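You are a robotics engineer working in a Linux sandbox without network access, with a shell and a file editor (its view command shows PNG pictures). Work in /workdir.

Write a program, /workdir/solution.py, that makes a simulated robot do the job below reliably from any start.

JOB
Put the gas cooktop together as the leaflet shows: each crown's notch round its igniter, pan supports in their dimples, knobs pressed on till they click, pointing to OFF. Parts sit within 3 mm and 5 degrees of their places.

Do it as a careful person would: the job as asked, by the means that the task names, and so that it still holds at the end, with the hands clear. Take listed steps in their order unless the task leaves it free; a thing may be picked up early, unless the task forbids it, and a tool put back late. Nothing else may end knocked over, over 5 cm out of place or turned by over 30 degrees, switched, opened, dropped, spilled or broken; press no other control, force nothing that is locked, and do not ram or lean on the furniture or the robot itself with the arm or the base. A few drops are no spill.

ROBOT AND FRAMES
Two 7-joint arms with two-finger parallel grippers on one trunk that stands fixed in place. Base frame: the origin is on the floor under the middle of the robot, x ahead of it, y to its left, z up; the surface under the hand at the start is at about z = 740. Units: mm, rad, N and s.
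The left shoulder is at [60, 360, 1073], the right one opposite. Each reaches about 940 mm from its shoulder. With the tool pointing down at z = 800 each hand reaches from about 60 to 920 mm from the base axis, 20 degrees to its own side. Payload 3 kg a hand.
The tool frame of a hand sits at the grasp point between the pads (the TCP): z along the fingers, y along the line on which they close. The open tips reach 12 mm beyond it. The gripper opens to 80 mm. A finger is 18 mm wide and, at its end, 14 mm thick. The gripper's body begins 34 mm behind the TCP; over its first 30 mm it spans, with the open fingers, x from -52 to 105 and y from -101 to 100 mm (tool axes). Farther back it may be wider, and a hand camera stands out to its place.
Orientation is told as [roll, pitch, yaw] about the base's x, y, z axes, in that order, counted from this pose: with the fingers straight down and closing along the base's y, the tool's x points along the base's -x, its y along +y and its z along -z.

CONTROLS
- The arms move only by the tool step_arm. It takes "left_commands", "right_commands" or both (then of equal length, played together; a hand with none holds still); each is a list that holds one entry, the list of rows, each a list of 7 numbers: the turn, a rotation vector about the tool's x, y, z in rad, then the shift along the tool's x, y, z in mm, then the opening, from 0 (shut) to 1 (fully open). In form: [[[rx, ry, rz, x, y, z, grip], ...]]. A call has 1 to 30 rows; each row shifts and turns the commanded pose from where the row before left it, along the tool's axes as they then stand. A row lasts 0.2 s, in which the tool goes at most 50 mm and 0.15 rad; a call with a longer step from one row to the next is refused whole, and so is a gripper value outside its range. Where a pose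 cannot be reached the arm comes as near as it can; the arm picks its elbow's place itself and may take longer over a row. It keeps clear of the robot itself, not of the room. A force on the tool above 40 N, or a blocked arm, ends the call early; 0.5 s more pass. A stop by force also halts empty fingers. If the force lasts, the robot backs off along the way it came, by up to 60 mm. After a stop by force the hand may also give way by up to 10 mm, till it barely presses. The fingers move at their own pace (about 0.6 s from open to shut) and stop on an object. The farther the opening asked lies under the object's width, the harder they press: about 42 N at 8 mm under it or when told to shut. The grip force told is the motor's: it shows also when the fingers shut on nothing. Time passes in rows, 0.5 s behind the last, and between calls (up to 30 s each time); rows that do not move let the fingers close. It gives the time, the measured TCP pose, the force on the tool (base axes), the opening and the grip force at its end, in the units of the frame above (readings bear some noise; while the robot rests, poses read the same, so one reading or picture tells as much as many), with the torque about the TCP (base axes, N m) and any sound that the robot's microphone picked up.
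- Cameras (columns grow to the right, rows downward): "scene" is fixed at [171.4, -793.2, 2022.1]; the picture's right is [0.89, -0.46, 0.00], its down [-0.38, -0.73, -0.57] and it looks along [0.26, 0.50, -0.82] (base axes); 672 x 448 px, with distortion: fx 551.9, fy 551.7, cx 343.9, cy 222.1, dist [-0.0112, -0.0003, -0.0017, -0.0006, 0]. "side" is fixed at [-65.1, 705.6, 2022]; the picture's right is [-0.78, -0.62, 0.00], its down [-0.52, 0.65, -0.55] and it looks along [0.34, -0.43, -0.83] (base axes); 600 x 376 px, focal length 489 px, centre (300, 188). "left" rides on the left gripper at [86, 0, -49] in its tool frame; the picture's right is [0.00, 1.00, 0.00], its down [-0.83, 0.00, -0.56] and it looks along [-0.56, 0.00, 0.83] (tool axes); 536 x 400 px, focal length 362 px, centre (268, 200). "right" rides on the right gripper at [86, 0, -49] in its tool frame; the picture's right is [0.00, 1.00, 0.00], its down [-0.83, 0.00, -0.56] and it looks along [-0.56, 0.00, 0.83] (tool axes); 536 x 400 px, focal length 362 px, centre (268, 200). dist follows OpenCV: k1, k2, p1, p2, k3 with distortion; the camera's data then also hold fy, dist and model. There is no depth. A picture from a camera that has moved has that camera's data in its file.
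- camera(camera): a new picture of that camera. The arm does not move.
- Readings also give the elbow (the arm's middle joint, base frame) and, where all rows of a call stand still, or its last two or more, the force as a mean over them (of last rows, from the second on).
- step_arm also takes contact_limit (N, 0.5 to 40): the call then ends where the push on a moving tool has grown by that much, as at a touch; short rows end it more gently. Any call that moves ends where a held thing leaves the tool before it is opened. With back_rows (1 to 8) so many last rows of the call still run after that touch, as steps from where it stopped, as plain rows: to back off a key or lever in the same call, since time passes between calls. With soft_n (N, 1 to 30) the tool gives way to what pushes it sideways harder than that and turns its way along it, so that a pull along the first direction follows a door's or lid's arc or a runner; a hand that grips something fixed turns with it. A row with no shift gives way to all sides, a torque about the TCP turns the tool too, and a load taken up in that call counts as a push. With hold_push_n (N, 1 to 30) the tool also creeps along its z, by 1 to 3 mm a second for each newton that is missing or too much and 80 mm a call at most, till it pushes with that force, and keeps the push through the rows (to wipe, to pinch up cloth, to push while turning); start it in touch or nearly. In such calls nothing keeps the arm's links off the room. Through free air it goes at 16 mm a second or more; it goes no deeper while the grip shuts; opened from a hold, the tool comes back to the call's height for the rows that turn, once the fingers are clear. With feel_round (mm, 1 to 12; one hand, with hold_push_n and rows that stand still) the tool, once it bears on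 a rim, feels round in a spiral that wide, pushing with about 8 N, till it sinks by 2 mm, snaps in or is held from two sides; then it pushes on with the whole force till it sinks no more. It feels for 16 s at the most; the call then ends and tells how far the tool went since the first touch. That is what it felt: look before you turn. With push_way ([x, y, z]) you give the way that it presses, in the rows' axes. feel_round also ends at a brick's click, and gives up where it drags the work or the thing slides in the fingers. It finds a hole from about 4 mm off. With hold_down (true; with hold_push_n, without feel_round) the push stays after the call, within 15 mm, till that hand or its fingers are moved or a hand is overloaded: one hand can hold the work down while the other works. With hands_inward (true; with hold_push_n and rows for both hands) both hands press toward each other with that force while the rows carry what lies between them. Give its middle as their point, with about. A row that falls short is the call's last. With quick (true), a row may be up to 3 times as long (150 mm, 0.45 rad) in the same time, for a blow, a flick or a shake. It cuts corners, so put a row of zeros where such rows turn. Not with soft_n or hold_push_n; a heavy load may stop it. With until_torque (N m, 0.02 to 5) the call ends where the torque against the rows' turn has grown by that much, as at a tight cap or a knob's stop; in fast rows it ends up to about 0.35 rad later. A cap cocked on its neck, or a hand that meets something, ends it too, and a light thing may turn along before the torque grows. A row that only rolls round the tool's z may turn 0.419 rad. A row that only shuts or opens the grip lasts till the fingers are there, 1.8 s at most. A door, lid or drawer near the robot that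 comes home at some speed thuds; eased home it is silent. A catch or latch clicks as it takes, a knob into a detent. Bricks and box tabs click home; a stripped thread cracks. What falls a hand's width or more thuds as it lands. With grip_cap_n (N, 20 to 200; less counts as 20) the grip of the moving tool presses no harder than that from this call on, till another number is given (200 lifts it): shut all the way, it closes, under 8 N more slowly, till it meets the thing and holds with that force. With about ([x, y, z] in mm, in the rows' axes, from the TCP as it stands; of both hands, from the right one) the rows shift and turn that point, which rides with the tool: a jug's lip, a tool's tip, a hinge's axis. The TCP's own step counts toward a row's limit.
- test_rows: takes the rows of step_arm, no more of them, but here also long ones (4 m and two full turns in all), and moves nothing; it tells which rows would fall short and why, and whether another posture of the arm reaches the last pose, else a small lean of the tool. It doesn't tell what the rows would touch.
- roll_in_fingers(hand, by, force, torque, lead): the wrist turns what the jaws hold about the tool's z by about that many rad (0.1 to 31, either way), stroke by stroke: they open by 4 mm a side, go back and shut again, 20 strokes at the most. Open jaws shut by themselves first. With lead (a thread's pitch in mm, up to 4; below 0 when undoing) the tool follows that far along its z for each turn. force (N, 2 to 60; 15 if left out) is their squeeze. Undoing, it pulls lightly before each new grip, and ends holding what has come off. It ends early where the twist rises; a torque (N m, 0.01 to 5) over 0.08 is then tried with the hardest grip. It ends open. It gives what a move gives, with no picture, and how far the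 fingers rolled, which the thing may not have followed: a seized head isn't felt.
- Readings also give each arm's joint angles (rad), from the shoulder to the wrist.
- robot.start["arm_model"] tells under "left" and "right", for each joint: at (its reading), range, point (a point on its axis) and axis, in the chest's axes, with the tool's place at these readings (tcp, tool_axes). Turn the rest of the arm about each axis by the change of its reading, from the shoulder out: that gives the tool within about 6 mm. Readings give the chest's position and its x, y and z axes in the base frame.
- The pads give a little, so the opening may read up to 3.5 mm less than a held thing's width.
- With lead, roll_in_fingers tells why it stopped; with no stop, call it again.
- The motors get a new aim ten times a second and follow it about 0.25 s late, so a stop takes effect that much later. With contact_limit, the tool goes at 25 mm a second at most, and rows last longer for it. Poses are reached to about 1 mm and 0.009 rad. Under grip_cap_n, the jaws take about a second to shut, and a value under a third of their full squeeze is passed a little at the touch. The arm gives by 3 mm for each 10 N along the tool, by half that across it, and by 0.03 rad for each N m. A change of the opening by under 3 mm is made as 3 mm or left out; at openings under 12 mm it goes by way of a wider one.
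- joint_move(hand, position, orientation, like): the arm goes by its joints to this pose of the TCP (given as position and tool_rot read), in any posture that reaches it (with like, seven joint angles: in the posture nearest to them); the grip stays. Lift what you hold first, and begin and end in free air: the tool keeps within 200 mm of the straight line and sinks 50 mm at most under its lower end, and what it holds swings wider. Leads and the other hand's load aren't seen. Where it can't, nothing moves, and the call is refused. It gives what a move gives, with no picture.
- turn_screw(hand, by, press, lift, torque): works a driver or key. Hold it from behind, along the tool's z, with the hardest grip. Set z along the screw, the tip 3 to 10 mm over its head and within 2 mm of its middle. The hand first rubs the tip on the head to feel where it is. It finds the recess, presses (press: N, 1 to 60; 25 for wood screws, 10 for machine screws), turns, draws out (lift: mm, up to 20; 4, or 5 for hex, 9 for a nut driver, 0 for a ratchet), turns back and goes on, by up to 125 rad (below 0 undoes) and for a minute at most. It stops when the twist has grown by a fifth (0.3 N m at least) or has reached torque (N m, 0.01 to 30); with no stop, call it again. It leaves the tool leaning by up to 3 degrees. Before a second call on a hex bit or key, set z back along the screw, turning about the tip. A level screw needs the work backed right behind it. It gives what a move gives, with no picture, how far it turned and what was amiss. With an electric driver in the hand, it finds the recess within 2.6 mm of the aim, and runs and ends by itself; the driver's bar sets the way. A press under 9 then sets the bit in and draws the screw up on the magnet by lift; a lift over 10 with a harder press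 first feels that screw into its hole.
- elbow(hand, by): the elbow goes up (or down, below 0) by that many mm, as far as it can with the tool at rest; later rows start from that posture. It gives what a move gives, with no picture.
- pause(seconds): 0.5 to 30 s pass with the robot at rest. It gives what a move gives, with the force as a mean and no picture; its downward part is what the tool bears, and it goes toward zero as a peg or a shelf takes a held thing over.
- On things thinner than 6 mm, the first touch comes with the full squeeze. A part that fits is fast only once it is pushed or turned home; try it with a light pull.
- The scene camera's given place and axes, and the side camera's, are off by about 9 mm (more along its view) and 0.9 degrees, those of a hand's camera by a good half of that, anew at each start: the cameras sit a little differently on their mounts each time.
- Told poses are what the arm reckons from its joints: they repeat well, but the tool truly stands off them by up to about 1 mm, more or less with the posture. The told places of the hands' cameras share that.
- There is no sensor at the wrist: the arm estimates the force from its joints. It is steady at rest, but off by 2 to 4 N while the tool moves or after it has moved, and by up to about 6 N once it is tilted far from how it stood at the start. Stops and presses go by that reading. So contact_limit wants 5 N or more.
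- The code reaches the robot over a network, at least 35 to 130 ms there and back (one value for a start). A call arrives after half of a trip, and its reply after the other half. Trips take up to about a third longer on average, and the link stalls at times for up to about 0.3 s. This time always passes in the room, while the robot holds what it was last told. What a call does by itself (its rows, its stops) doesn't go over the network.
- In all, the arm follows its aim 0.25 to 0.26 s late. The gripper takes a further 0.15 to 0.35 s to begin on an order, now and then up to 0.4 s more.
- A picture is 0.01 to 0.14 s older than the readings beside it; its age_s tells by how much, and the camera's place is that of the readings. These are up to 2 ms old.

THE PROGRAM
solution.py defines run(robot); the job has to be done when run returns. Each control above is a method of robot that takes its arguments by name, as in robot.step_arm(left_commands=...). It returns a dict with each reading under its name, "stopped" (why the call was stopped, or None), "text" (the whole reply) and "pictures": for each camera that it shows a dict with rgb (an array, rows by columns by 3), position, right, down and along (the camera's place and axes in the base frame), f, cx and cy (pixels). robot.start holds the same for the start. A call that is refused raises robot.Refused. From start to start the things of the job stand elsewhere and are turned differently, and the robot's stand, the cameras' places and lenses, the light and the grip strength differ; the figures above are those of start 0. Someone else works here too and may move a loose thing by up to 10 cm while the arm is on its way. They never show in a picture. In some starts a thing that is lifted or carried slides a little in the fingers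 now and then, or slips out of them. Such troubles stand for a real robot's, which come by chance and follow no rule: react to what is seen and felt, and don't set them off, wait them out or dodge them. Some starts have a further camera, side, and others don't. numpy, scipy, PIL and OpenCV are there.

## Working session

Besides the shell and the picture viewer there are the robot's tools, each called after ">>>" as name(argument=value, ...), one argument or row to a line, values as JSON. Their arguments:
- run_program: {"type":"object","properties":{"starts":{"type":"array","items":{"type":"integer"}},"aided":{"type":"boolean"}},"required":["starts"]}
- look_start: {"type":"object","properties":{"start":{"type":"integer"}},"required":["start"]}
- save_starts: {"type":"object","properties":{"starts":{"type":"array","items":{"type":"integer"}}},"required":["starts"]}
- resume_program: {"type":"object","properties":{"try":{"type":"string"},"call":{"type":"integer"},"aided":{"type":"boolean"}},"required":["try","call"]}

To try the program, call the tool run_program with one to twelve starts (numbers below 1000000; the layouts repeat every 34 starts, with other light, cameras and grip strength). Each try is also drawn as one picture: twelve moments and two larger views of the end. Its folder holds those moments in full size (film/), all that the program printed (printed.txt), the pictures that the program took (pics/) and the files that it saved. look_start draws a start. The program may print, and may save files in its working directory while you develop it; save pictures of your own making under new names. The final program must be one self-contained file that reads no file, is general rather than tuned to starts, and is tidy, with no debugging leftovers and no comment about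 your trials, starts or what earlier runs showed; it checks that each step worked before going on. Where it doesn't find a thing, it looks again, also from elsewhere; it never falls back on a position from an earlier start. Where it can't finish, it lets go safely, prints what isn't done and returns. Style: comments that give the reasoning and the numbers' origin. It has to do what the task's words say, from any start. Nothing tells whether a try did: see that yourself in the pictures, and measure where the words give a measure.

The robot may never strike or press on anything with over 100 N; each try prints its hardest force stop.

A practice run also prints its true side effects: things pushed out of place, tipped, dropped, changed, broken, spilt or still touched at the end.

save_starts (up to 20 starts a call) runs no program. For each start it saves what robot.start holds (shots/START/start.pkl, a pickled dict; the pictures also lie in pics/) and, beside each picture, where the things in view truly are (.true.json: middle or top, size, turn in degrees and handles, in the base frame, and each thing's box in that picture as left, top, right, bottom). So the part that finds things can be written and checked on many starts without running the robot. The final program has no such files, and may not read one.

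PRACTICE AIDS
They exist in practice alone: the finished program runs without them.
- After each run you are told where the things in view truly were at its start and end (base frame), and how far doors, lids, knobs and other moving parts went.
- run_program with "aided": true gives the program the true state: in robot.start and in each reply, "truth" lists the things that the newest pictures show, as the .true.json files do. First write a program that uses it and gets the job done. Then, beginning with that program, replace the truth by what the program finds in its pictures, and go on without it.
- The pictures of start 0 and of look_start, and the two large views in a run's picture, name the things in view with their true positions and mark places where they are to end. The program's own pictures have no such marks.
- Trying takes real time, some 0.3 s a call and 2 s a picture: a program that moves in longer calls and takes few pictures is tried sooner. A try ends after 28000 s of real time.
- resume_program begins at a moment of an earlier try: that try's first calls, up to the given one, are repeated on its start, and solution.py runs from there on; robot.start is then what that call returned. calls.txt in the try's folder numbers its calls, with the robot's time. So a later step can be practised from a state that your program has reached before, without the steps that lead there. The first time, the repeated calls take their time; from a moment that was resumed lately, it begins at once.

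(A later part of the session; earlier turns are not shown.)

View /workdir/v/m.png

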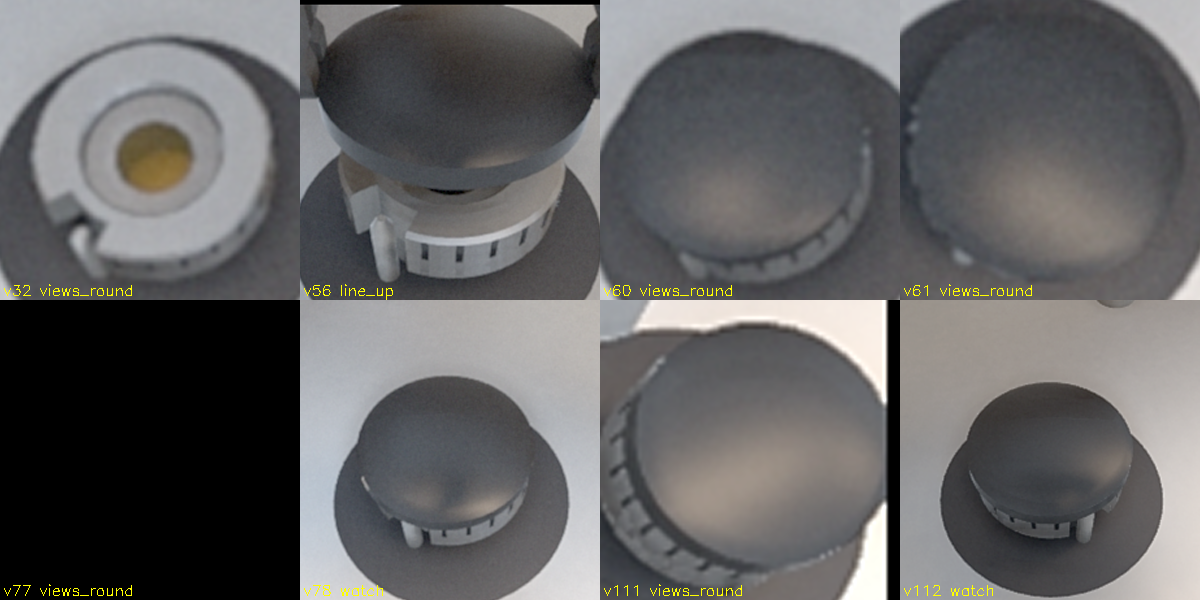

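```bash
cd /workdir && wc -l src/*.py && cat src/60_job.py
```

```text
   82 src/00_head.py
  151 src/10_shapes.py
  280 src/20_view.py
  230 src/30_find.py
  212 src/40_arm.py
  125 src/50_room.py
  354 src/55_scene.py
  607 src/60_job.py
 2041 total
# ---------------------------------------------------------------------------- the job

TRAVEL_Z = 870.0        # of an empty hand, whose tips then clear a seated pan support
PARKING_Z = 1060.0      # the tips then clear the top of the leaflet by 40 mm
SURVEY_HEIGHT = 530.0   # of the camera over the table, of which it then takes in 780 by 580 mm
# How far over its seat a part is lined up: 5 mm or more above the cup, spindle or dimple.
HOVER = {"crown": 20.0, "cap": 14.0, "support": 15.0, "seal": 31.0, "knob": 30.0}
MEETING = np.array([430.0, 0.0, 1040.0])    # where the hands meet: high, and short of the leaflet


class Job:
    def __init__(self, robot):
        self.arms = [Arm(robot, "right"), Arm(robot, "left")]
        self.scene = None
        self.leaflet_home = None
        self.searches = 0
        self.fallen = set()     # the kinds of which a part may lie any way up
        self.refusal = robot.Refused

    # ------------------------------------------------------------------------ getting about

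    def parking(self, arm):
        """High at the arm's own side; the left one has to stay short of the wall."""
        if arm.side == "right":
            return stance((340, -600, PARKING_Z), 0)
        y = 420 if self.scene is None else np.clip(self.scene.cooktop.p[1] + WALLS[1] - 210, 420, 680)
        return stance((340, y, PARKING_Z), 0)

    def travel(self, arm, goal):
        for other in self.arms:
            if other is not arm and apart(other.at, self.parking(other)) > 20:
                self.find_way(other, self.parking(other))
        self.find_way(arm, goal)

    def find_way(self, arm, goal):
        arm.raise_elbow()
        if self.scene is None:
            return arm.go(goal)     # both ends are higher than anything on the table
        if arm.load:
            # Carried just over the plate, a part that slips out doesn't fall far.
            lowest = PLATE_Z + 12 + arm.load.kind.grip_height
        else:
            lowest = TRAVEL_Z if apart(arm.at, goal) > 40 else min(arm.at[2], goal[2])
        for path in islice(routes(arm, goal, Relief(self.scene.bodies()), lowest), 10):
            if arm.can_follow(path):
                return arm.go(*path, pace=30.0 if arm.load else 45.0)
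        arm.refused.append(goal)
        raise NoWay(f"the {arm.side} arm finds no free way")

    def unwind(self):
        """A shoulder that has wound up to a joint's end can't swing the elbow out of the way."""
        for arm in self.arms:
            if arm.wound:
                with suppress(Setback, self.refusal):
                    # Here the upper arm stands upright, so the hand stays all but still.
                    self.travel(arm, stance(arm.shoulder + (555, 0, 30), 0))
                    arm.unwind()

    # ------------------------------------------------------------------------ looking round

    def look_from(self, arm, x, y, tilt):
        """A wide view from over this spot, looking ahead by the tilt (degrees)."""
        back = SURVEY_HEIGHT * np.tan(np.radians(tilt))
        aim = np.array([x + back, np.clip(y, arm.shoulder[1] - 260, arm.shoulder[1] + 260), TABLE_Z])
        self.travel(arm, arm.outlook(aim, SURVEY_HEIGHT, back, 0.0))
        return arm.look()

    def overview(self, arm, shift=(0, 0)):
        """Four views of the arm's half of the table."""
        one, other = self.scene.cooktop.p[1] + np.array((-90, -430) if arm.side == "right" else (250, 560))
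        for x, y, tilt in ((400, one, 5), (400, other, 5), (590, other, 20), (590, one, 20)):
            yield self.look_from(arm, x + shift[0], y + shift[1], tilt)

    def look_at(self, arm, aim, height, twist):
        """A close view from an upright hand at this height over the aim, with its wrist turned (degrees)."""
        yaw = arm.middle_yaw(aim) - arm.outward * np.radians(twist)
        ahead = (height - CAMERA_IN_TOOL.p[2]) * np.tan(CAMERA_TILT) - CAMERA_IN_TOOL.p[0]
        self.travel(arm, arm.drawn_in(stance(aim + height * UP - ahead * heading(yaw), yaw)))
< truncated lines 165-374 >
...ile."""
        top = arm.at[2]
        arm.go(raised(at, top - at[2]))
        # A fingertip that lands on a part strikes hard if the arm is folded up.  So there is
        # one look with the tips still just over the part's top, and one at the grip's height.
        for height in (22, 0):
            arm.move(raised(at, height), pace=5.0, contact_limit=8)
            seen = self.refit(arm.look(), part, 3) if visible else part
            # In the hand's shadow less of the outline shows.
            if seen.match < 0.2 or np.linalg.norm(seen.middle - part.middle) > 3:
                break
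            if arm.at[2] > at[2] + height + 2.5:
                arm.refused.append(at)
                break
            at = at + stance((seen.middle - part.middle) * (1, 1, 0), 0)
            part.pose = seen.pose
        else:
            if apart(arm.at, at) > 1:
                arm.move(at, pace=5.0, contact_limit=8)
            if self.clasp(arm, part):
                self.scene.loose.remove(part)
                return True
        arm.go(raised(arm.at, top - arm.at[2]))
        return False

    def clasp(self, arm, part):
        """Shut the jaws; if they don't find the part's width, they open again."""
        arm.set_jaws(0)
        if not -3.5 < arm.opening - part.kind.grip_width < 5:
            arm.set_jaws(gaping(part.kind))
            return False
        arm.load, arm.hold = part, squared(part.kind, arm.tool.inverse() * part.pose)
        return True

    def hand_over(self, giver):
        """Turn a part over: the other hand takes it from the opposite side, with its jaws crosswise.

        Gives the arm that has the part in the end.
        """
        taker, = (arm for arm in self.arms if arm is not giver)
        part, kind = giver.load, giver.load.kind
        # Turned this way about their own axes, the hands keep the left elbow away from the wall.
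        facing = {arm: stance(MEETING, 0, *np.radians((-60, -90) if arm.side == "left" else (30, 90)))
                  for arm in self.arms}
        back = {arm: stance((0, 60 * arm.outward, 0), 0) for arm in self.arms}
        upright = {arm: stance(MEETING + (0, 280 * arm.outward, 0), 0) for arm in self.arms}
        self.travel(giver, upright[giver])
        # The giver makes up for a slant in its grip, so that the part faces the taker squarely.
        offer = tool_pose(facing[giver]) * Pose(np.zeros(3), turn((0, -slant(giver.hold), 0)))
        giver.go(stance_of(offer, 0.0), pace=30.0)
        part.pose = giver.tool * giver.hold
        at = stance(part.pose(kind.grip_height * UP), *facing[taker][3:])
        taker.go(upright[taker], at + back[taker])
        taker.set_jaws(gaping(kind))
        taker.move(at, pace=5.0, contact_limit=8)
        if apart(taker.at, at) < 3 and self.clasp(taker, part):
            giver.set_jaws(gaping(kind))
            giver.load = None
        for arm in sorted(self.arms, key=lambda arm: arm.load is not None):
            arm.go(arm.at + back[arm], upright[arm], pace=30.0)
        return giver if giver.load else taker

    # ------------------------------------------------------------------------ setting it down

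    def check_hold(self, arm, view, least):
        """Measure anew how the part sits in the fingers, where it may have slid by some mm.

        Gives the match; one under the least only tells that the part is there.
        """
        kind = arm.load.kind
        if arm.opening < kind.grip_width - 3.5:
            raise Setback(f"the {kind.name} has slipped")
        # The pointer is seen too much aslant here to tell a knob's turn better than before the grip.
        turning = 0.03 if kind.family in ("crown", "support") else 0
        frame = Pose(view.tool((0, 0, 3.5)), view.tool.R)
        fits = []
        for slide in ((0, 0, 0), (0, 0, 4), (4, 0, 0), (-4, 0, 0), (0, 0, 8)):
            fits.append(fit_shape([view], kind.marked_shape, view.tool * arm.hold.shifted(slide),
                                  (1.5, 0.5, 0.7, 0, 0.01, turning), 3, frame))
            if fits[-1].match > 0.55:
                break
        fit = max(fits, key=lambda fit: fit.match + 0.15 * (fit is fits[0]))
        if fit.match < 0.25:
            raise Setback(f"the {kind.name} has shifted in the fingers")
        if fit.match > least:
            arm.hold = view.tool.inverse() * fit.pose
        return fit.match

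    def let_go(self, arm):
        part = arm.load
        part.pose = arm.tool * arm.hold
        arm.set_jaws(gaping(part.kind))
        arm.load = None
        self.scene.loose.append(part)
        arm.move(raised(arm.at, 55), pace=15.0)
        return part

    @staticmethod
    def touch_down(arm, lowest):
        """Go down till the held part bears on something, but no further than to this stance."""
        # The last bit is slow: the fingertips end just over the ground, and a folded arm strikes hard.
        if not arm.move(raised(lowest, 6), pace=2.5, contact_limit=6):
            arm.move(lowest, pace=1.0, contact_limit=6)

    def put_down(self, arm):
        """Set the held part down where it is, and let go of it."""
        kind, flipped = arm.load.kind, upside_down(arm.hold)
        height = Part(kind, arm.tool * arm.hold).foot[2] - TABLE_Z
        self.touch_down(arm, raised(arm.at, -min(height + 3, headroom(arm.at))))
        part = self.let_go(arm)
        part.pose = lying(kind, np.r_[part.middle[:2], self.scene.floor(part.middle)], part.pose.yaw, flipped)
        return part

    def set_aside(self, arm, seat, shun=None):
        """Put the part on a free spot of the table, from which it can be taken to its seat."""
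        at = staging_stance(arm, self.arms, seat, self.scene, shun)
        if at is None:
            self.look_anew(self.put_down(arm))
            raise Setback("there is no room on the table")
        self.travel(arm, raised(at, 30))
        self.put_down(arm)

    def plate_in(self, view, parts):
        """The cooktop as this view has it, which takes out what the arm's posture adds."""
        frame = Pose(view.tool.p * (1, 1, 0) + PLATE_Z * UP, np.eye(3))
        fit = fit_shape([view], COOKTOP, self.scene.cooktop, (1.5, 1.5, 0.5, 0, 0, 0.003), 2.5, frame,
                        bodies_of(self.scene.seated + parts))
        return fit.pose if fit.match > 0.4 and fit.count > 30 else self.scene.cooktop

    def line_up(self, arm, seat):
        """Bring the part over its seat; gives the stance that puts it home."""
        kind, home = seat.kind, seat.pose(self.scene.cooktop)
        cost, pose, at = best_setting(arm, kind, arm.hold, like_poses(kind, home),
                                      self.scene.relief_round(kind, home.p))
        if np.isinf(cost):
            raise Setback(f"the {kind.name} can't be seated in this grip")
        on_plate = self.scene.cooktop.inverse() * pose
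        self.travel(arm, raised(at, HOVER[kind.family] + 6))
        least = 0.45
        for _ in range(4):
            view = arm.look()
            # Close over its crown a cap's glossy rim hardly shows, so a clearly poorer fit doesn't count.
            least = max(least, self.check_hold(arm, view, least) - 0.08)
            plate = self.plate_in(view, [Part(kind, view.tool * arm.hold)])
            at = stance_holding(arm, arm.hold, plate * on_plate)
            off = apart(raised(at, arm.at[2] - at[2]), arm.at)
            arm.go(raised(at, HOVER[kind.family]))
            if off < 1.5:
                break
        return at

    def put_home(self, arm, seat):
        kind = seat.kind
        at = self.line_up(arm, seat)
        arm.heard = ""
        self.touch_down(arm, raised(at, -3))
        # Caps and supports have 2 mm of play; feeling round with them would drag what lies beneath.
        if arm.at[2] > at[2] + 3 and kind.family not in ("cap", "support"):
            arm.stay(10, hold_push_n=6, feel_round=4)
        if arm.at[2] > at[2] + 4:
            raise Setback(f"the {kind.name} doesn't go in")
        if kind is SEAL:
            # The arm gives by 3 mm for each 10 N, so this presses it home with about 14 N.
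            arm.move(raised(at, -4), pace=1.0, contact_limit=14)
        if kind is KNOB:
            # A push fit takes up to about 25 N, and the force that is told may be 4 N off.
            for push in (30, 37, 37):
                if not arm.heard:
                    arm.move(raised(arm.at, -16), pace=1.0, contact_limit=push)
            if not arm.heard:
                raise Setback("the knob doesn't click")
        self.inspect(arm, seat, self.let_go(arm))

    def seen_home(self, view, seat, part):
        """The part's pose, if the view shows it in its seat."""
        kind = seat.kind
        plate = self.plate_in(view, [part])
        home = min(like_poses(kind, seat.pose(plate)), key=lambda pose: abs(wrap(pose.yaw - part.pose.yaw)))
        turning = 0.2 if kind.mark is not None else 0.05 * (kind is SUPPORT)
        above = [other.part for other in self.scene.seats if other.below is seat and other.part]
        spread = (1, 1, 2, 0.02, 0.02, turning)
        fit = fit_shape([view], kind.marked_shape, home, spread, 3, screens=bodies_of(above))
        # One picture tells depth poorly, and no part can lie lower than its seat.
        sight = fit.pose.p - view.camera.p
        pose = fit.pose.shifted(sight * max(home.p[2] - fit.pose.p[2], 0) / sight[2])
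        error = home.inverse() * pose
        # The task allows 3 mm and 5 degrees; what is left over covers the measurement.
        # A wide part stands on something as soon as its rim is 2 mm high.
        if (fit.match > 0.55 and np.linalg.norm(error.p) < 2.2 and error.tilt * kind.radius < 2
                and max(error.tilt, abs(error.yaw)) < np.radians(3.0)):
            return pose
        return None

    def inspect(self, arm, seat, part):
        """Check that the part sits in its place; if it doesn't, it stays among the loose ones."""
        pose = self.seen_home(arm.look(), seat, part)
        if not pose:
            arm.move(arm.drawn_in(raised(arm.at, 40)))
            pose = self.seen_home(arm.look(), seat, part)
        if not pose:
            self.fallen.add(seat.kind)
            self.look_anew(part)
            raise Setback(f"the {seat.kind.name} doesn't sit right")
        self.scene.loose.remove(part)
        part.pose, seat.part = pose, part

    # ------------------------------------------------------------------------ the whole job

    def still_home(self, seat):
        # From straight above, a black cap doesn't stand out against the black disc beneath it.
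        aim = seat.part.middle
        arm = min(self.arms, key=lambda arm: np.linalg.norm(aim - arm.shoulder))
        return any(self.seen_home(self.look_at(arm, aim, 80, twist), seat, seat.part)
                   for twist in (-45, 15, -100))

    def unseat(self, seat):
        part, seat.part = seat.part, None
        self.scene.loose.append(part)
        self.fallen.add(part.kind)
        return part

    def review(self):
        """Look at the burners again, in case a later step has knocked one; tells whether all is well."""
        well = True
        for seat in self.scene.seats:
            if seat.kind is SUPPORT and seat.part:
                if not self.still_home(seat.below):
                    well, support = False, self.unseat(seat)
                    self.unseat(seat.below)
                    self.set_aside(self.take(support, seat).arm, seat)
                elif not self.still_home(seat):
                    well = False
                    self.unseat(seat)
        return well

    def empty_hands(self):
        """After a setback: set aside what is still held, and look for what has slipped out."""
        for arm in self.arms:
            if arm.load:
                kind = arm.load.kind
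                self.fallen.add(kind)
                arm.stay(3)     # time for empty jaws to shut
                if arm.opening > 2.5:
                    self.set_aside(arm, self.scene.empty_seats(kind)[0])
                else:
                    arm.load = None
                    self.look_round(kind, arm.at[:3])

    def persist(self, what, step, *arguments, tries=3):
        """Try a step till it tells that it is done."""
        for _ in range(tries):
            try:
                self.empty_hands()
                if step(*arguments) is not False:
                    return True
            except (Setback, self.refusal) as setback:
                print(f"{what}: {setback}")
        return False

    def fill(self, seat):
        self.unwind()
        if self.scene.lacks(seat.kind):
            self.search(seat.kind)
        grip = self.take(self.choose(seat), seat)
        if grip.direct:
            self.put_home(grip.arm, seat)
        elif upside_down(grip.arm.hold):
            self.set_aside(self.hand_over(grip.arm), seat)
        else:
            self.set_aside(grip.arm, seat)
        return grip.direct

    def assemble(self):
        """Fill the seats in their order, going back to any that has had to be emptied again."""
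        given_up = set()
        for _ in range(2 * len(self.scene.seats)):
            seat = next((seat for seat in self.scene.seats if not seat.part and seat not in given_up
                         and (seat.below is None or seat.below.part)), None)
            if seat is None:
                if self.persist("last look", self.review, tries=1):
                    return
            elif not self.persist(seat.name, self.fill, seat, tries=15):
                given_up.add(seat)

    def leaflet_shift(self):
        """The way back to where the leaflet stood."""
        middle = (LEAFLET_BASE[0][1] / 2, 0, 0)
        return self.leaflet_home(middle) - self.scene.leaflet(middle) if self.leaflet_home else np.zeros(3)

    def leaflet_astray(self):
        return np.linalg.norm(self.leaflet_shift()) > 20

    def restore_leaflet(self):
        if self.leaflet_astray():
            self.slide_leaflet(self.leaflet_shift())
        return not self.leaflet_astray()

    def withdraw(self):
        for arm in self.arms:
            self.find_way(arm, self.parking(arm))

    def run(self):
        for arm in self.arms:
            arm.move(raised(arm.at, PARKING_Z - arm.at[2]))
        if not self.persist("looking round", self.survey):
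            return print("Not done: nothing could be put in place.")
        self.assemble()
        undone = [seat.name for seat in self.scene.seats if not seat.part]
        self.persist("leaflet", self.restore_leaflet)
        if self.leaflet_astray():
            undone.append("the leaflet isn't back in its place")
        for arm in self.arms:
            if arm.load:
                self.put_down(arm)
        self.persist("withdrawing", self.withdraw)
        print("Not done: " + ", ".join(undone) if undone else "The cooktop is put together.")


def run(robot):
    Job(robot).run()
```

```bash
cd /workdir && cat src/55_scene.py
```

```text
# ---------------------------------------------------------------------------- what is where

@dataclass(eq=False)
class Seat:
    """A place on the cooktop, and the part that has been seen to sit in it."""
    name: str
    kind: Kind
    place: tuple
    below: "Seat" = None        # has to be filled first
    part: Part = None

    def pose(self, cooktop):
        yaw = np.pi if self.kind.family == "crown" else 0.0
        return cooktop * Pose.level(*self.place, self.kind.seat_height, yaw)


def seats_in_order():
    """The steps of the leaflet."""
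    crowns = [Seat(f"{size} crown", CROWNS[size], at) for size, at in BURNERS.items()]
    caps = [Seat(f"{size} cap", CAPS[size], seat.place, seat) for size, seat in zip(BURNERS, crowns)]
    supports = [Seat(f"pan support over the {size} burner", SUPPORT, seat.place, seat)
                for size, seat in zip(BURNERS, caps)]
    seals = [Seat(f"{which} seal", SEAL, at) for which, at in zip(("far", "near"), SPINDLES)]
    knobs = [Seat(f"{which} knob", KNOB, seat.place, seat) for which, seat in zip(("far", "near"), seals)]
    return crowns + caps + supports + seals + knobs


def bodies_of(parts):
    return [part.pose(piece.points) for part in parts for piece in part.kind.shape if not piece.face]


def clash(one, other):
    """Whether two sightings can't both be true.

    A small part may lie inside a support's frame, and a fallen one may lean on another.
    """
    distance = np.linalg.norm(one.middle[:2] - other.middle[:2])
    may_overlap = SUPPORT in (one.kind, other.kind) or not (one.upright and other.upright)
    if one.kind is not other.kind and may_overlap:
        return False
    return distance < (60 if one.kind is SUPPORT else 0.8 * (one.kind.radius + other.kind.radius))


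@dataclass
class Scene:
    cooktop: Pose
    leaflet: Pose = None
    seats: list = field(default_factory=seats_in_order)
    loose: list = field(default_factory=list)

    def known(self, kind):
        return [part for part in self.loose if part.kind is kind]

    def empty_seats(self, kind):
        return [seat for seat in self.seats if seat.kind is kind and not seat.part]

    def lacks(self, kind):
        return len(self.known(kind)) < len(self.empty_seats(kind))

    @property
    def seated(self):
        return [seat.part for seat in self.seats if seat.part]

    def without(self, part):
        return replace(self, loose=[other for other in self.loose if other is not part],
                       seats=[replace(seat, part=None) if seat.part is part else seat for seat in self.seats])

    def fittings(self):
        """What stands up from the plate: cups, igniters, dimples and spindles."""
        bodies = [lathe([(3, 0), (3, SPINDLE_HEIGHT)], at) for at in SPINDLES]
        dimples = quarters(lathe([(10.5, 0), (9, 4)], (FOOT_SPAN, FOOT_SPAN)))
        for size, (x, y) in BURNERS.items():
            radius = CROWNS[size].radius
            bodies += [lathe([(radius / 2 + 5, z) for z in (0, CUP_HEIGHT)], (x, y)),
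                       lathe([(3, 0), (3, 23)], (x - radius + 4, y))]
            bodies += [points + (x, y, 0) for points in dimples]
        return [self.cooktop(points) for points in bodies]

    def leaflet_bodies(self):
        if self.leaflet is None:
            # Till it is found, all of the table behind the cooktop counts as taken by it.
            return [self.cooktop(box((180, TABLE[0][1]), (-250, 400), (-50, LEAFLET_TOP[2] - 50)))]
        depth, _, height = LEAFLET_TOP
        steps = [box((k * depth - 3, depth + 3), (-212, 212), (0, (k + 0.025) * height + 3))
                 for k in np.arange(0, 1, 0.025)]
        return [self.leaflet(body) for body in (*steps, box(*LEAFLET_BASE), box(*LEAFLET_PROP))]

    def bodies(self, leaflet=True):
        room = [box((-900, 900), (-1200, 1200), (TABLE_Z - PLATE_Z,)), box(*SLAB[:2], (0,)), box(*CARTON),
                box((WALLS[0], 900), (-1200, 1200), (900,)), box((-900, 900), (WALLS[1], 1200), (900,))]
        return ([self.cooktop(body) for body in room] + self.fittings() + bodies_of(self.loose + self.seated)
                + (self.leaflet_bodies() if leaflet else []))

    def relief_round(self, kind, point):
        """All but a part at this point and what it stands on, which the fingers have to come near."""
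        floor = self.floor(point)
        return Relief([body for body in self.bodies() if body[:, 2].max() > floor + 1 and (
            np.ptp(body[:, :2], axis=0).max() > 80
            or np.linalg.norm((body.mean(axis=0) - point)[:2]) > min(kind.radius, 40))])

    def within(self, spans, points, inset):
        local, (low, high) = self.cooktop.inverse()(points)[..., :2], np.transpose(spans)
        return bool(((low + inset < local) & (local < high - inset)).all())

    def on_table(self, points, inset=0.0):
        return self.within(TABLE, points, inset)

    def on_slab(self, point, beyond=0.0):
        return self.within(SLAB[:2], point, -beyond)

    def floor(self, point):
        return PLATE_Z if self.on_slab(point) else TABLE_Z

    def lifted_clear(self, arm, at):
        """The stance, raised if need be so that the empty hand is well clear of everything."""
        shortfall = Relief(self.bodies()).shortfall(arm_points(arm, at, FULL_OPENING), MARGINS[-1])
        return raised(at, max(shortfall, 0))

    def screens(self):
        """What hides the table from the cameras."""
        return [self.cooktop(box(*SLAB))] + ([self.leaflet(LEAFLET[0].points)] if self.leaflet else [])

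    def sightings(self, view, kind, point, reach):
        """Parts of a kind that the view shows upright on the table, round this point."""
        found = find_upright(view, kind, np.r_[point[:2], TABLE_Z], reach, self.screens())
        found = [part for part in found if self.on_table(part.middle) and not self.on_slab(part.middle)]
        return self.with_marks(view, found)

    def strays(self, views, kind, point, reach, lift=0.0):
        """Parts of a kind that lie any way up round this point, that high over the table or the plate."""
        def free(spot):
            return self.on_table(spot) and not any(
                np.linalg.norm((spot - part.middle)[:2]) < min(0.6 * part.kind.radius, 20)
                for part in self.loose + self.seated
                if part.kind is kind or not lift and (part.kind is SUPPORT) == (kind is SUPPORT))

        # A support may reach from the table far over the slab, which then doesn't hide it.
        wide = kind is SUPPORT
        found = find_fallen(views, kind, np.r_[point[:2], TABLE_Z + lift], reach, self.screens()[wide:],
                            lambda spot: free(spot) and (wide or not self.on_slab(spot)))
        found += find_fallen(views, kind, np.r_[point[:2], PLATE_Z + lift], reach, self.screens()[1:],
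                             lambda spot: free(spot) and self.on_slab(spot))
        return self.with_marks(views[-1], [part for part in found if free(part.middle)])

    @staticmethod
    def with_marks(view, parts):
        for part in parts:
            if part.kind.mark is not None and part.upright:
                part.pose, _ = find_mark(view, part.kind, part.pose)
        return parts

    def take_in(self, found):
        """Add the best sightings to the loose parts, up to the number that the seats call for."""
        for part in sorted(found, key=lambda part: -part.match):
            if self.lacks(part.kind) and not any(clash(part, other) for other in self.loose):
                self.loose.append(part)


# ---------------------------------------------------------------------------- choosing grips

# Leans end where the camera or the plug would touch the table.
LEANS = np.radians([0, 8, -8, 16, -16, 23, -24, -32, -40, -45])
BAR_GRIP = 39.0     # from a support's middle: as near to it as the pads fit on a bar
DETOUR = 12.0       # the cost of setting a part down and taking it anew


@dataclass
class Grip:
    cost: float
    arm: Arm
    at: np.ndarray
    direct: bool                # the part can go to its seat in this grip


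def gaping(kind):
    """The opening with which the fingers go round a part."""
    return min(kind.grip_width + 16, FULL_OPENING)


def grip_stances(arm, part, lean, roll, step):
    kind, axis = part.kind, part.pose.R[:, 2]
    if kind is SUPPORT and not part.upright:
        # A propped support is taken like a level one, by a hand that is tilted along with it.
        level = Pose.level(*part.pose.p, part.pose.yaw)
        for at in grip_stances(arm, Part(kind, level), lean, roll, step):
            yield arm.unwound(stance_of(part.pose * level.inverse() * tool_pose(at), 0.0))
        return
    if kind is SUPPORT:
        spots = [(part.pose(kind.middle + BAR_GRIP * heading(turned)), part.pose.yaw + turned + about)
                 for turned in np.arange(4) * np.pi / 2 for about in (0, np.pi)]
    else:
        # The jaws have to close across the part's axis.
        first = part.pose.yaw if part.upright else np.arctan2(axis[1], axis[0])
        spots = [(part.middle, yaw) for yaw in first + np.radians(np.arange(0, 360, step))
                 if abs(axis @ heading(yaw + np.pi / 2)) < 0.18]
    # A slanting hand keeps the middle of its pads over the spot, and its lowest corner at the
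    # height that it has upright.  That corner may come down further beside a tall part.
    depth = kind.rim_height + 12.5 - kind.grip_height if axis[2] > 0.8 else 9.0
    tips = box((-9, 9), (-gaping(kind) / 2 - 15, gaping(kind) / 2 + 15), (12.5,))
    slanted, floor = tool_pose(stance((0, 0, 0), 0, lean, roll)), part.foot[2]
    for spot, yaw in spots:
        tip_height = np.clip(spot[2] - depth, floor + 1.5, floor + 2.5 if roll else np.inf)
        x, y, _ = spot - turn(yaw * UP) @ slanted((0, 0, 3.5))
        yield arm.unwound(stance((x, y, tip_height - slanted(tips)[:, 2].min()), yaw, lean, roll))


def squared(kind, hold):
    """A hold after the pads have drawn the part into their middle and squared it to themselves."""
    axis = hold.R[:, 2]
    axes = turn(np.cross(axis, axis * (1, 0, 1))) @ hold.R
    return Pose(hold(kind.middle) * (1, 0, 1) - axes @ kind.middle, axes)


def righting_lean(hold):
    """The lean of the hand at which a part that is held like this stands upright."""
    return np.arctan2(-hold.R[0, 2], -hold.R[2, 2])


def upside_down(hold):
    return abs(righting_lean(hold)) > np.radians(145)


def slant(hold):
    """The lean of the hand at which the part is level, with the nearer of its faces down."""
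    return wrap(righting_lean(hold) - np.pi * upside_down(hold))


def flop(hold):
    """By how much the part is still tilted when the hand leans as far as it can to level it."""
    return slant(hold) - np.clip(slant(hold), LEANS.min(), LEANS.max())


def lying(kind, spot, yaw, flipped):
    return kind.resting(turn(yaw * UP) @ turn((np.pi * flipped, 0, 0)), spot)


def stance_holding(arm, hold, pose):
    """The stance that brings a part, held like this, to this pose."""
    return arm.unwound(stance_of(pose * hold.inverse(), 0.0))


def like_poses(kind, pose):
    """The poses in which a part of this kind sits just as well."""
    count = {"crown": 1, "knob": 1, "support": 4}.get(kind.family, 18)
    return [pose * Pose.level(0, 0, 0, k * 2 * np.pi / count) for k in range(count)]


def best_setting(arm, kind, hold, poses, relief):
    """The cost, the pose and the stance of the easiest way to set a held part down."""
    stances = [stance_holding(arm, hold, pose) for pose in poses]
    stances = [raised(at, max(0.5 - headroom(at), 0)) for at in stances]
    costs = [stance_cost(arm, at, gaping(kind), relief) for at in stances]
    best = int(np.argmin(costs))
    return costs[best], poses[best], stances[best]


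def in_sight(at, part, relief):
    """Whether nothing stands between the hand's camera and a round part."""
    sight = np.linspace(tool_pose(at)(CAMERA_IN_TOOL.p), part.middle, 40)
    return part.kind is SUPPORT or relief.clearance(sight) > 0


def grips(arms, part, seat, scene, slanting=True):
    """The ways to take a part, the best first.  A slanting grip serves only to fetch or right it."""
    kind = part.kind
    poses = like_poses(kind, seat.pose(scene.cooktop))
    relief, seat_relief = (scene.relief_round(kind, point) for point in (part.middle, poses[0].p))
    # With roll, the higher pad has to reach down to the part's side still.
    rolls = np.radians({"knob": (8, 16), "crown": (5, 9), "seal": (5,)}.get(kind.family, ()))
    rounds = [([(0.0, 0.0)], 10), (product(LEANS, [0.0]), 5), (product(LEANS, [*rolls, *-rolls]), 5)]
    found, setting_cost = [], {}
    for slants, step in rounds[:3 if slanting else 1]:
        for (lean, roll), arm in product(slants, arms):
            for at in grip_stances(arm, part, lean, roll, step):
                hold = tool_pose(at).inverse() * part.pose
                # Let go at a tilt of under 50 degrees, a knob or seal drops onto its base.
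                askew = abs(slant(hold) if upside_down(hold) else flop(hold))
                cost = 25 * askew + stance_cost(arm, at, gaping(kind), relief) if askew < 0.87 else np.inf
                if np.isinf(cost) or not in_sight(raised(at, 130), part, relief):
                    continue
                cost += 0 if in_sight(at, part, relief) else 3
                # An arm that is already there shouldn't change its mind for a trifle.
                cost += min(apart(raised(at, arm.at[2] - at[2]), arm.at) / 25, 2)
                setting = np.inf
                if (part.upright or kind is SUPPORT) and not lean and not roll:
                    if arm not in setting_cost or len(poses) < 5:
                        setting_cost[arm] = best_setting(arm, kind, hold, poses, seat_relief)[0]
                    setting = setting_cost[arm]
                if kind.mark is not None and part.upright:
                    # On the far side the notch or pointer is out of the picture.
                    cost += 2 * (hold.R[0, 0] < 0)
                    if kind.family == "crown" and abs(hold.R[1, 0]) > 0.85:
                        # A pad near the notch grips less surely, and would meet the igniter.
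                        cost, setting = cost + 4, np.inf
                found.append(Grip(cost + min(setting, DETOUR), arm, at, setting < DETOUR))
        if any(grip.cost < DETOUR + 11 for grip in found):
            break
    return sorted(found, key=lambda grip: grip.cost)


def staging_stance(arm, arms, seat, scene, shun=None):
    """Where to set the held part down on the table; best so that the next grip can seat it.

    shun: a point round which a hand will need room.
    """
    kind, hold, flipped = arm.load.kind, arm.hold, upside_down(arm.hold)
    hold = hold.moved((0, 0, 0, 0, -flop(hold), 0), Pose(hold(kind.middle), np.eye(3)))
    relief = Relief([body for body in scene.bodies() if body[:, 2].max() > TABLE_Z + 1])
    # A round part needs room for the fingers beside it.
    half = FOOT_SPAN + 3 if kind is SUPPORT else kind.radius + 15
    footprint = skin((-half, half), (-half, half), (0, 0), 8)
    grid = Grid(*TABLE, 25.0)
    spots = scene.cooktop(np.dstack([grid.x, grid.y, np.full_like(grid.x, TABLE_Z - PLATE_Z)])).reshape(-1, 3)
    spots = [spot for spot in spots if shun is None or np.linalg.norm(spot - shun) > kind.radius + 140]
    target = seat.pose(scene.cooktop).p
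    spots.sort(key=lambda spot: np.linalg.norm(spot - target) + 0.5 * np.linalg.norm(spot - arm.at[:3]))
    found = []
    for spot in spots:
        poses = [lying(kind, spot, yaw, flipped) for yaw in np.radians(np.arange(0, 360, 30))]
        poses = [pose for pose in poses
                 if scene.on_table(pose(footprint), 15) and relief.clearance(pose(footprint)) >= 10]
        cost, pose, at = best_setting(arm, kind, hold, poses, relief) if poses else (np.inf, None, None)
        if np.isfinite(cost):
            onward = grips(arms, Part(kind, pose), seat, scene, slanting=False)
            found.append((cost + (onward[0].cost if onward and (flipped or onward[0].direct) else 100), at))
            if len(found) == 60 or sum(cost < 100 for cost, _ in found) == 10:
                break
    return min(found, key=lambda entry: entry[0], default=(None, None))[1]


def leaflet_grip(arms, scene, shift):
    """The arm and the stance that can pinch an end of the leaflet's board and slide it that far."""
    if not scene.leaflet:
        return None
    base = scene.leaflet(skin(*LEAFLET_BASE[:2], (2, 2), 10))
    in_the_way = Relief(bodies_of(scene.loose) + [scene.cooktop(box(*CARTON))])
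    way = np.vstack([base + share * shift for share in np.linspace(0.3, 1, 15)])
    if not scene.on_table(way) or not in_the_way.clearance(way):
        return None
    relief = Relief(scene.bodies(leaflet=False))
    # Two thirds up the board, the push goes through the middle of the base.
    for arm, share in product(arms, (0.65, 0.57, 0.5)):
        # With the hand on its side the elbow swings out, by up to 400 mm.
        if arm.side == "left" and scene.cooktop.p[1] + WALLS[1] < arm.shoulder[1] + 400:
            continue
        at = stance(scene.leaflet(share * LEAFLET_TOP + (0, 196 * arm.outward, 0)), scene.leaflet.yaw,
                    np.arctan2(LEAFLET_TOP[2], LEAFLET_TOP[0]), -arm.outward * np.pi / 2)
        ways = [way for end in (at, at + stance(shift, 0)) for way in (end, backed_off(end, 60))]
        if all(arm.strain(way) < 0.9 and relief.clearance(arm_points(arm, way, FULL_OPENING)) >= 10
               for way in ways):
            return arm, at
    return None
```

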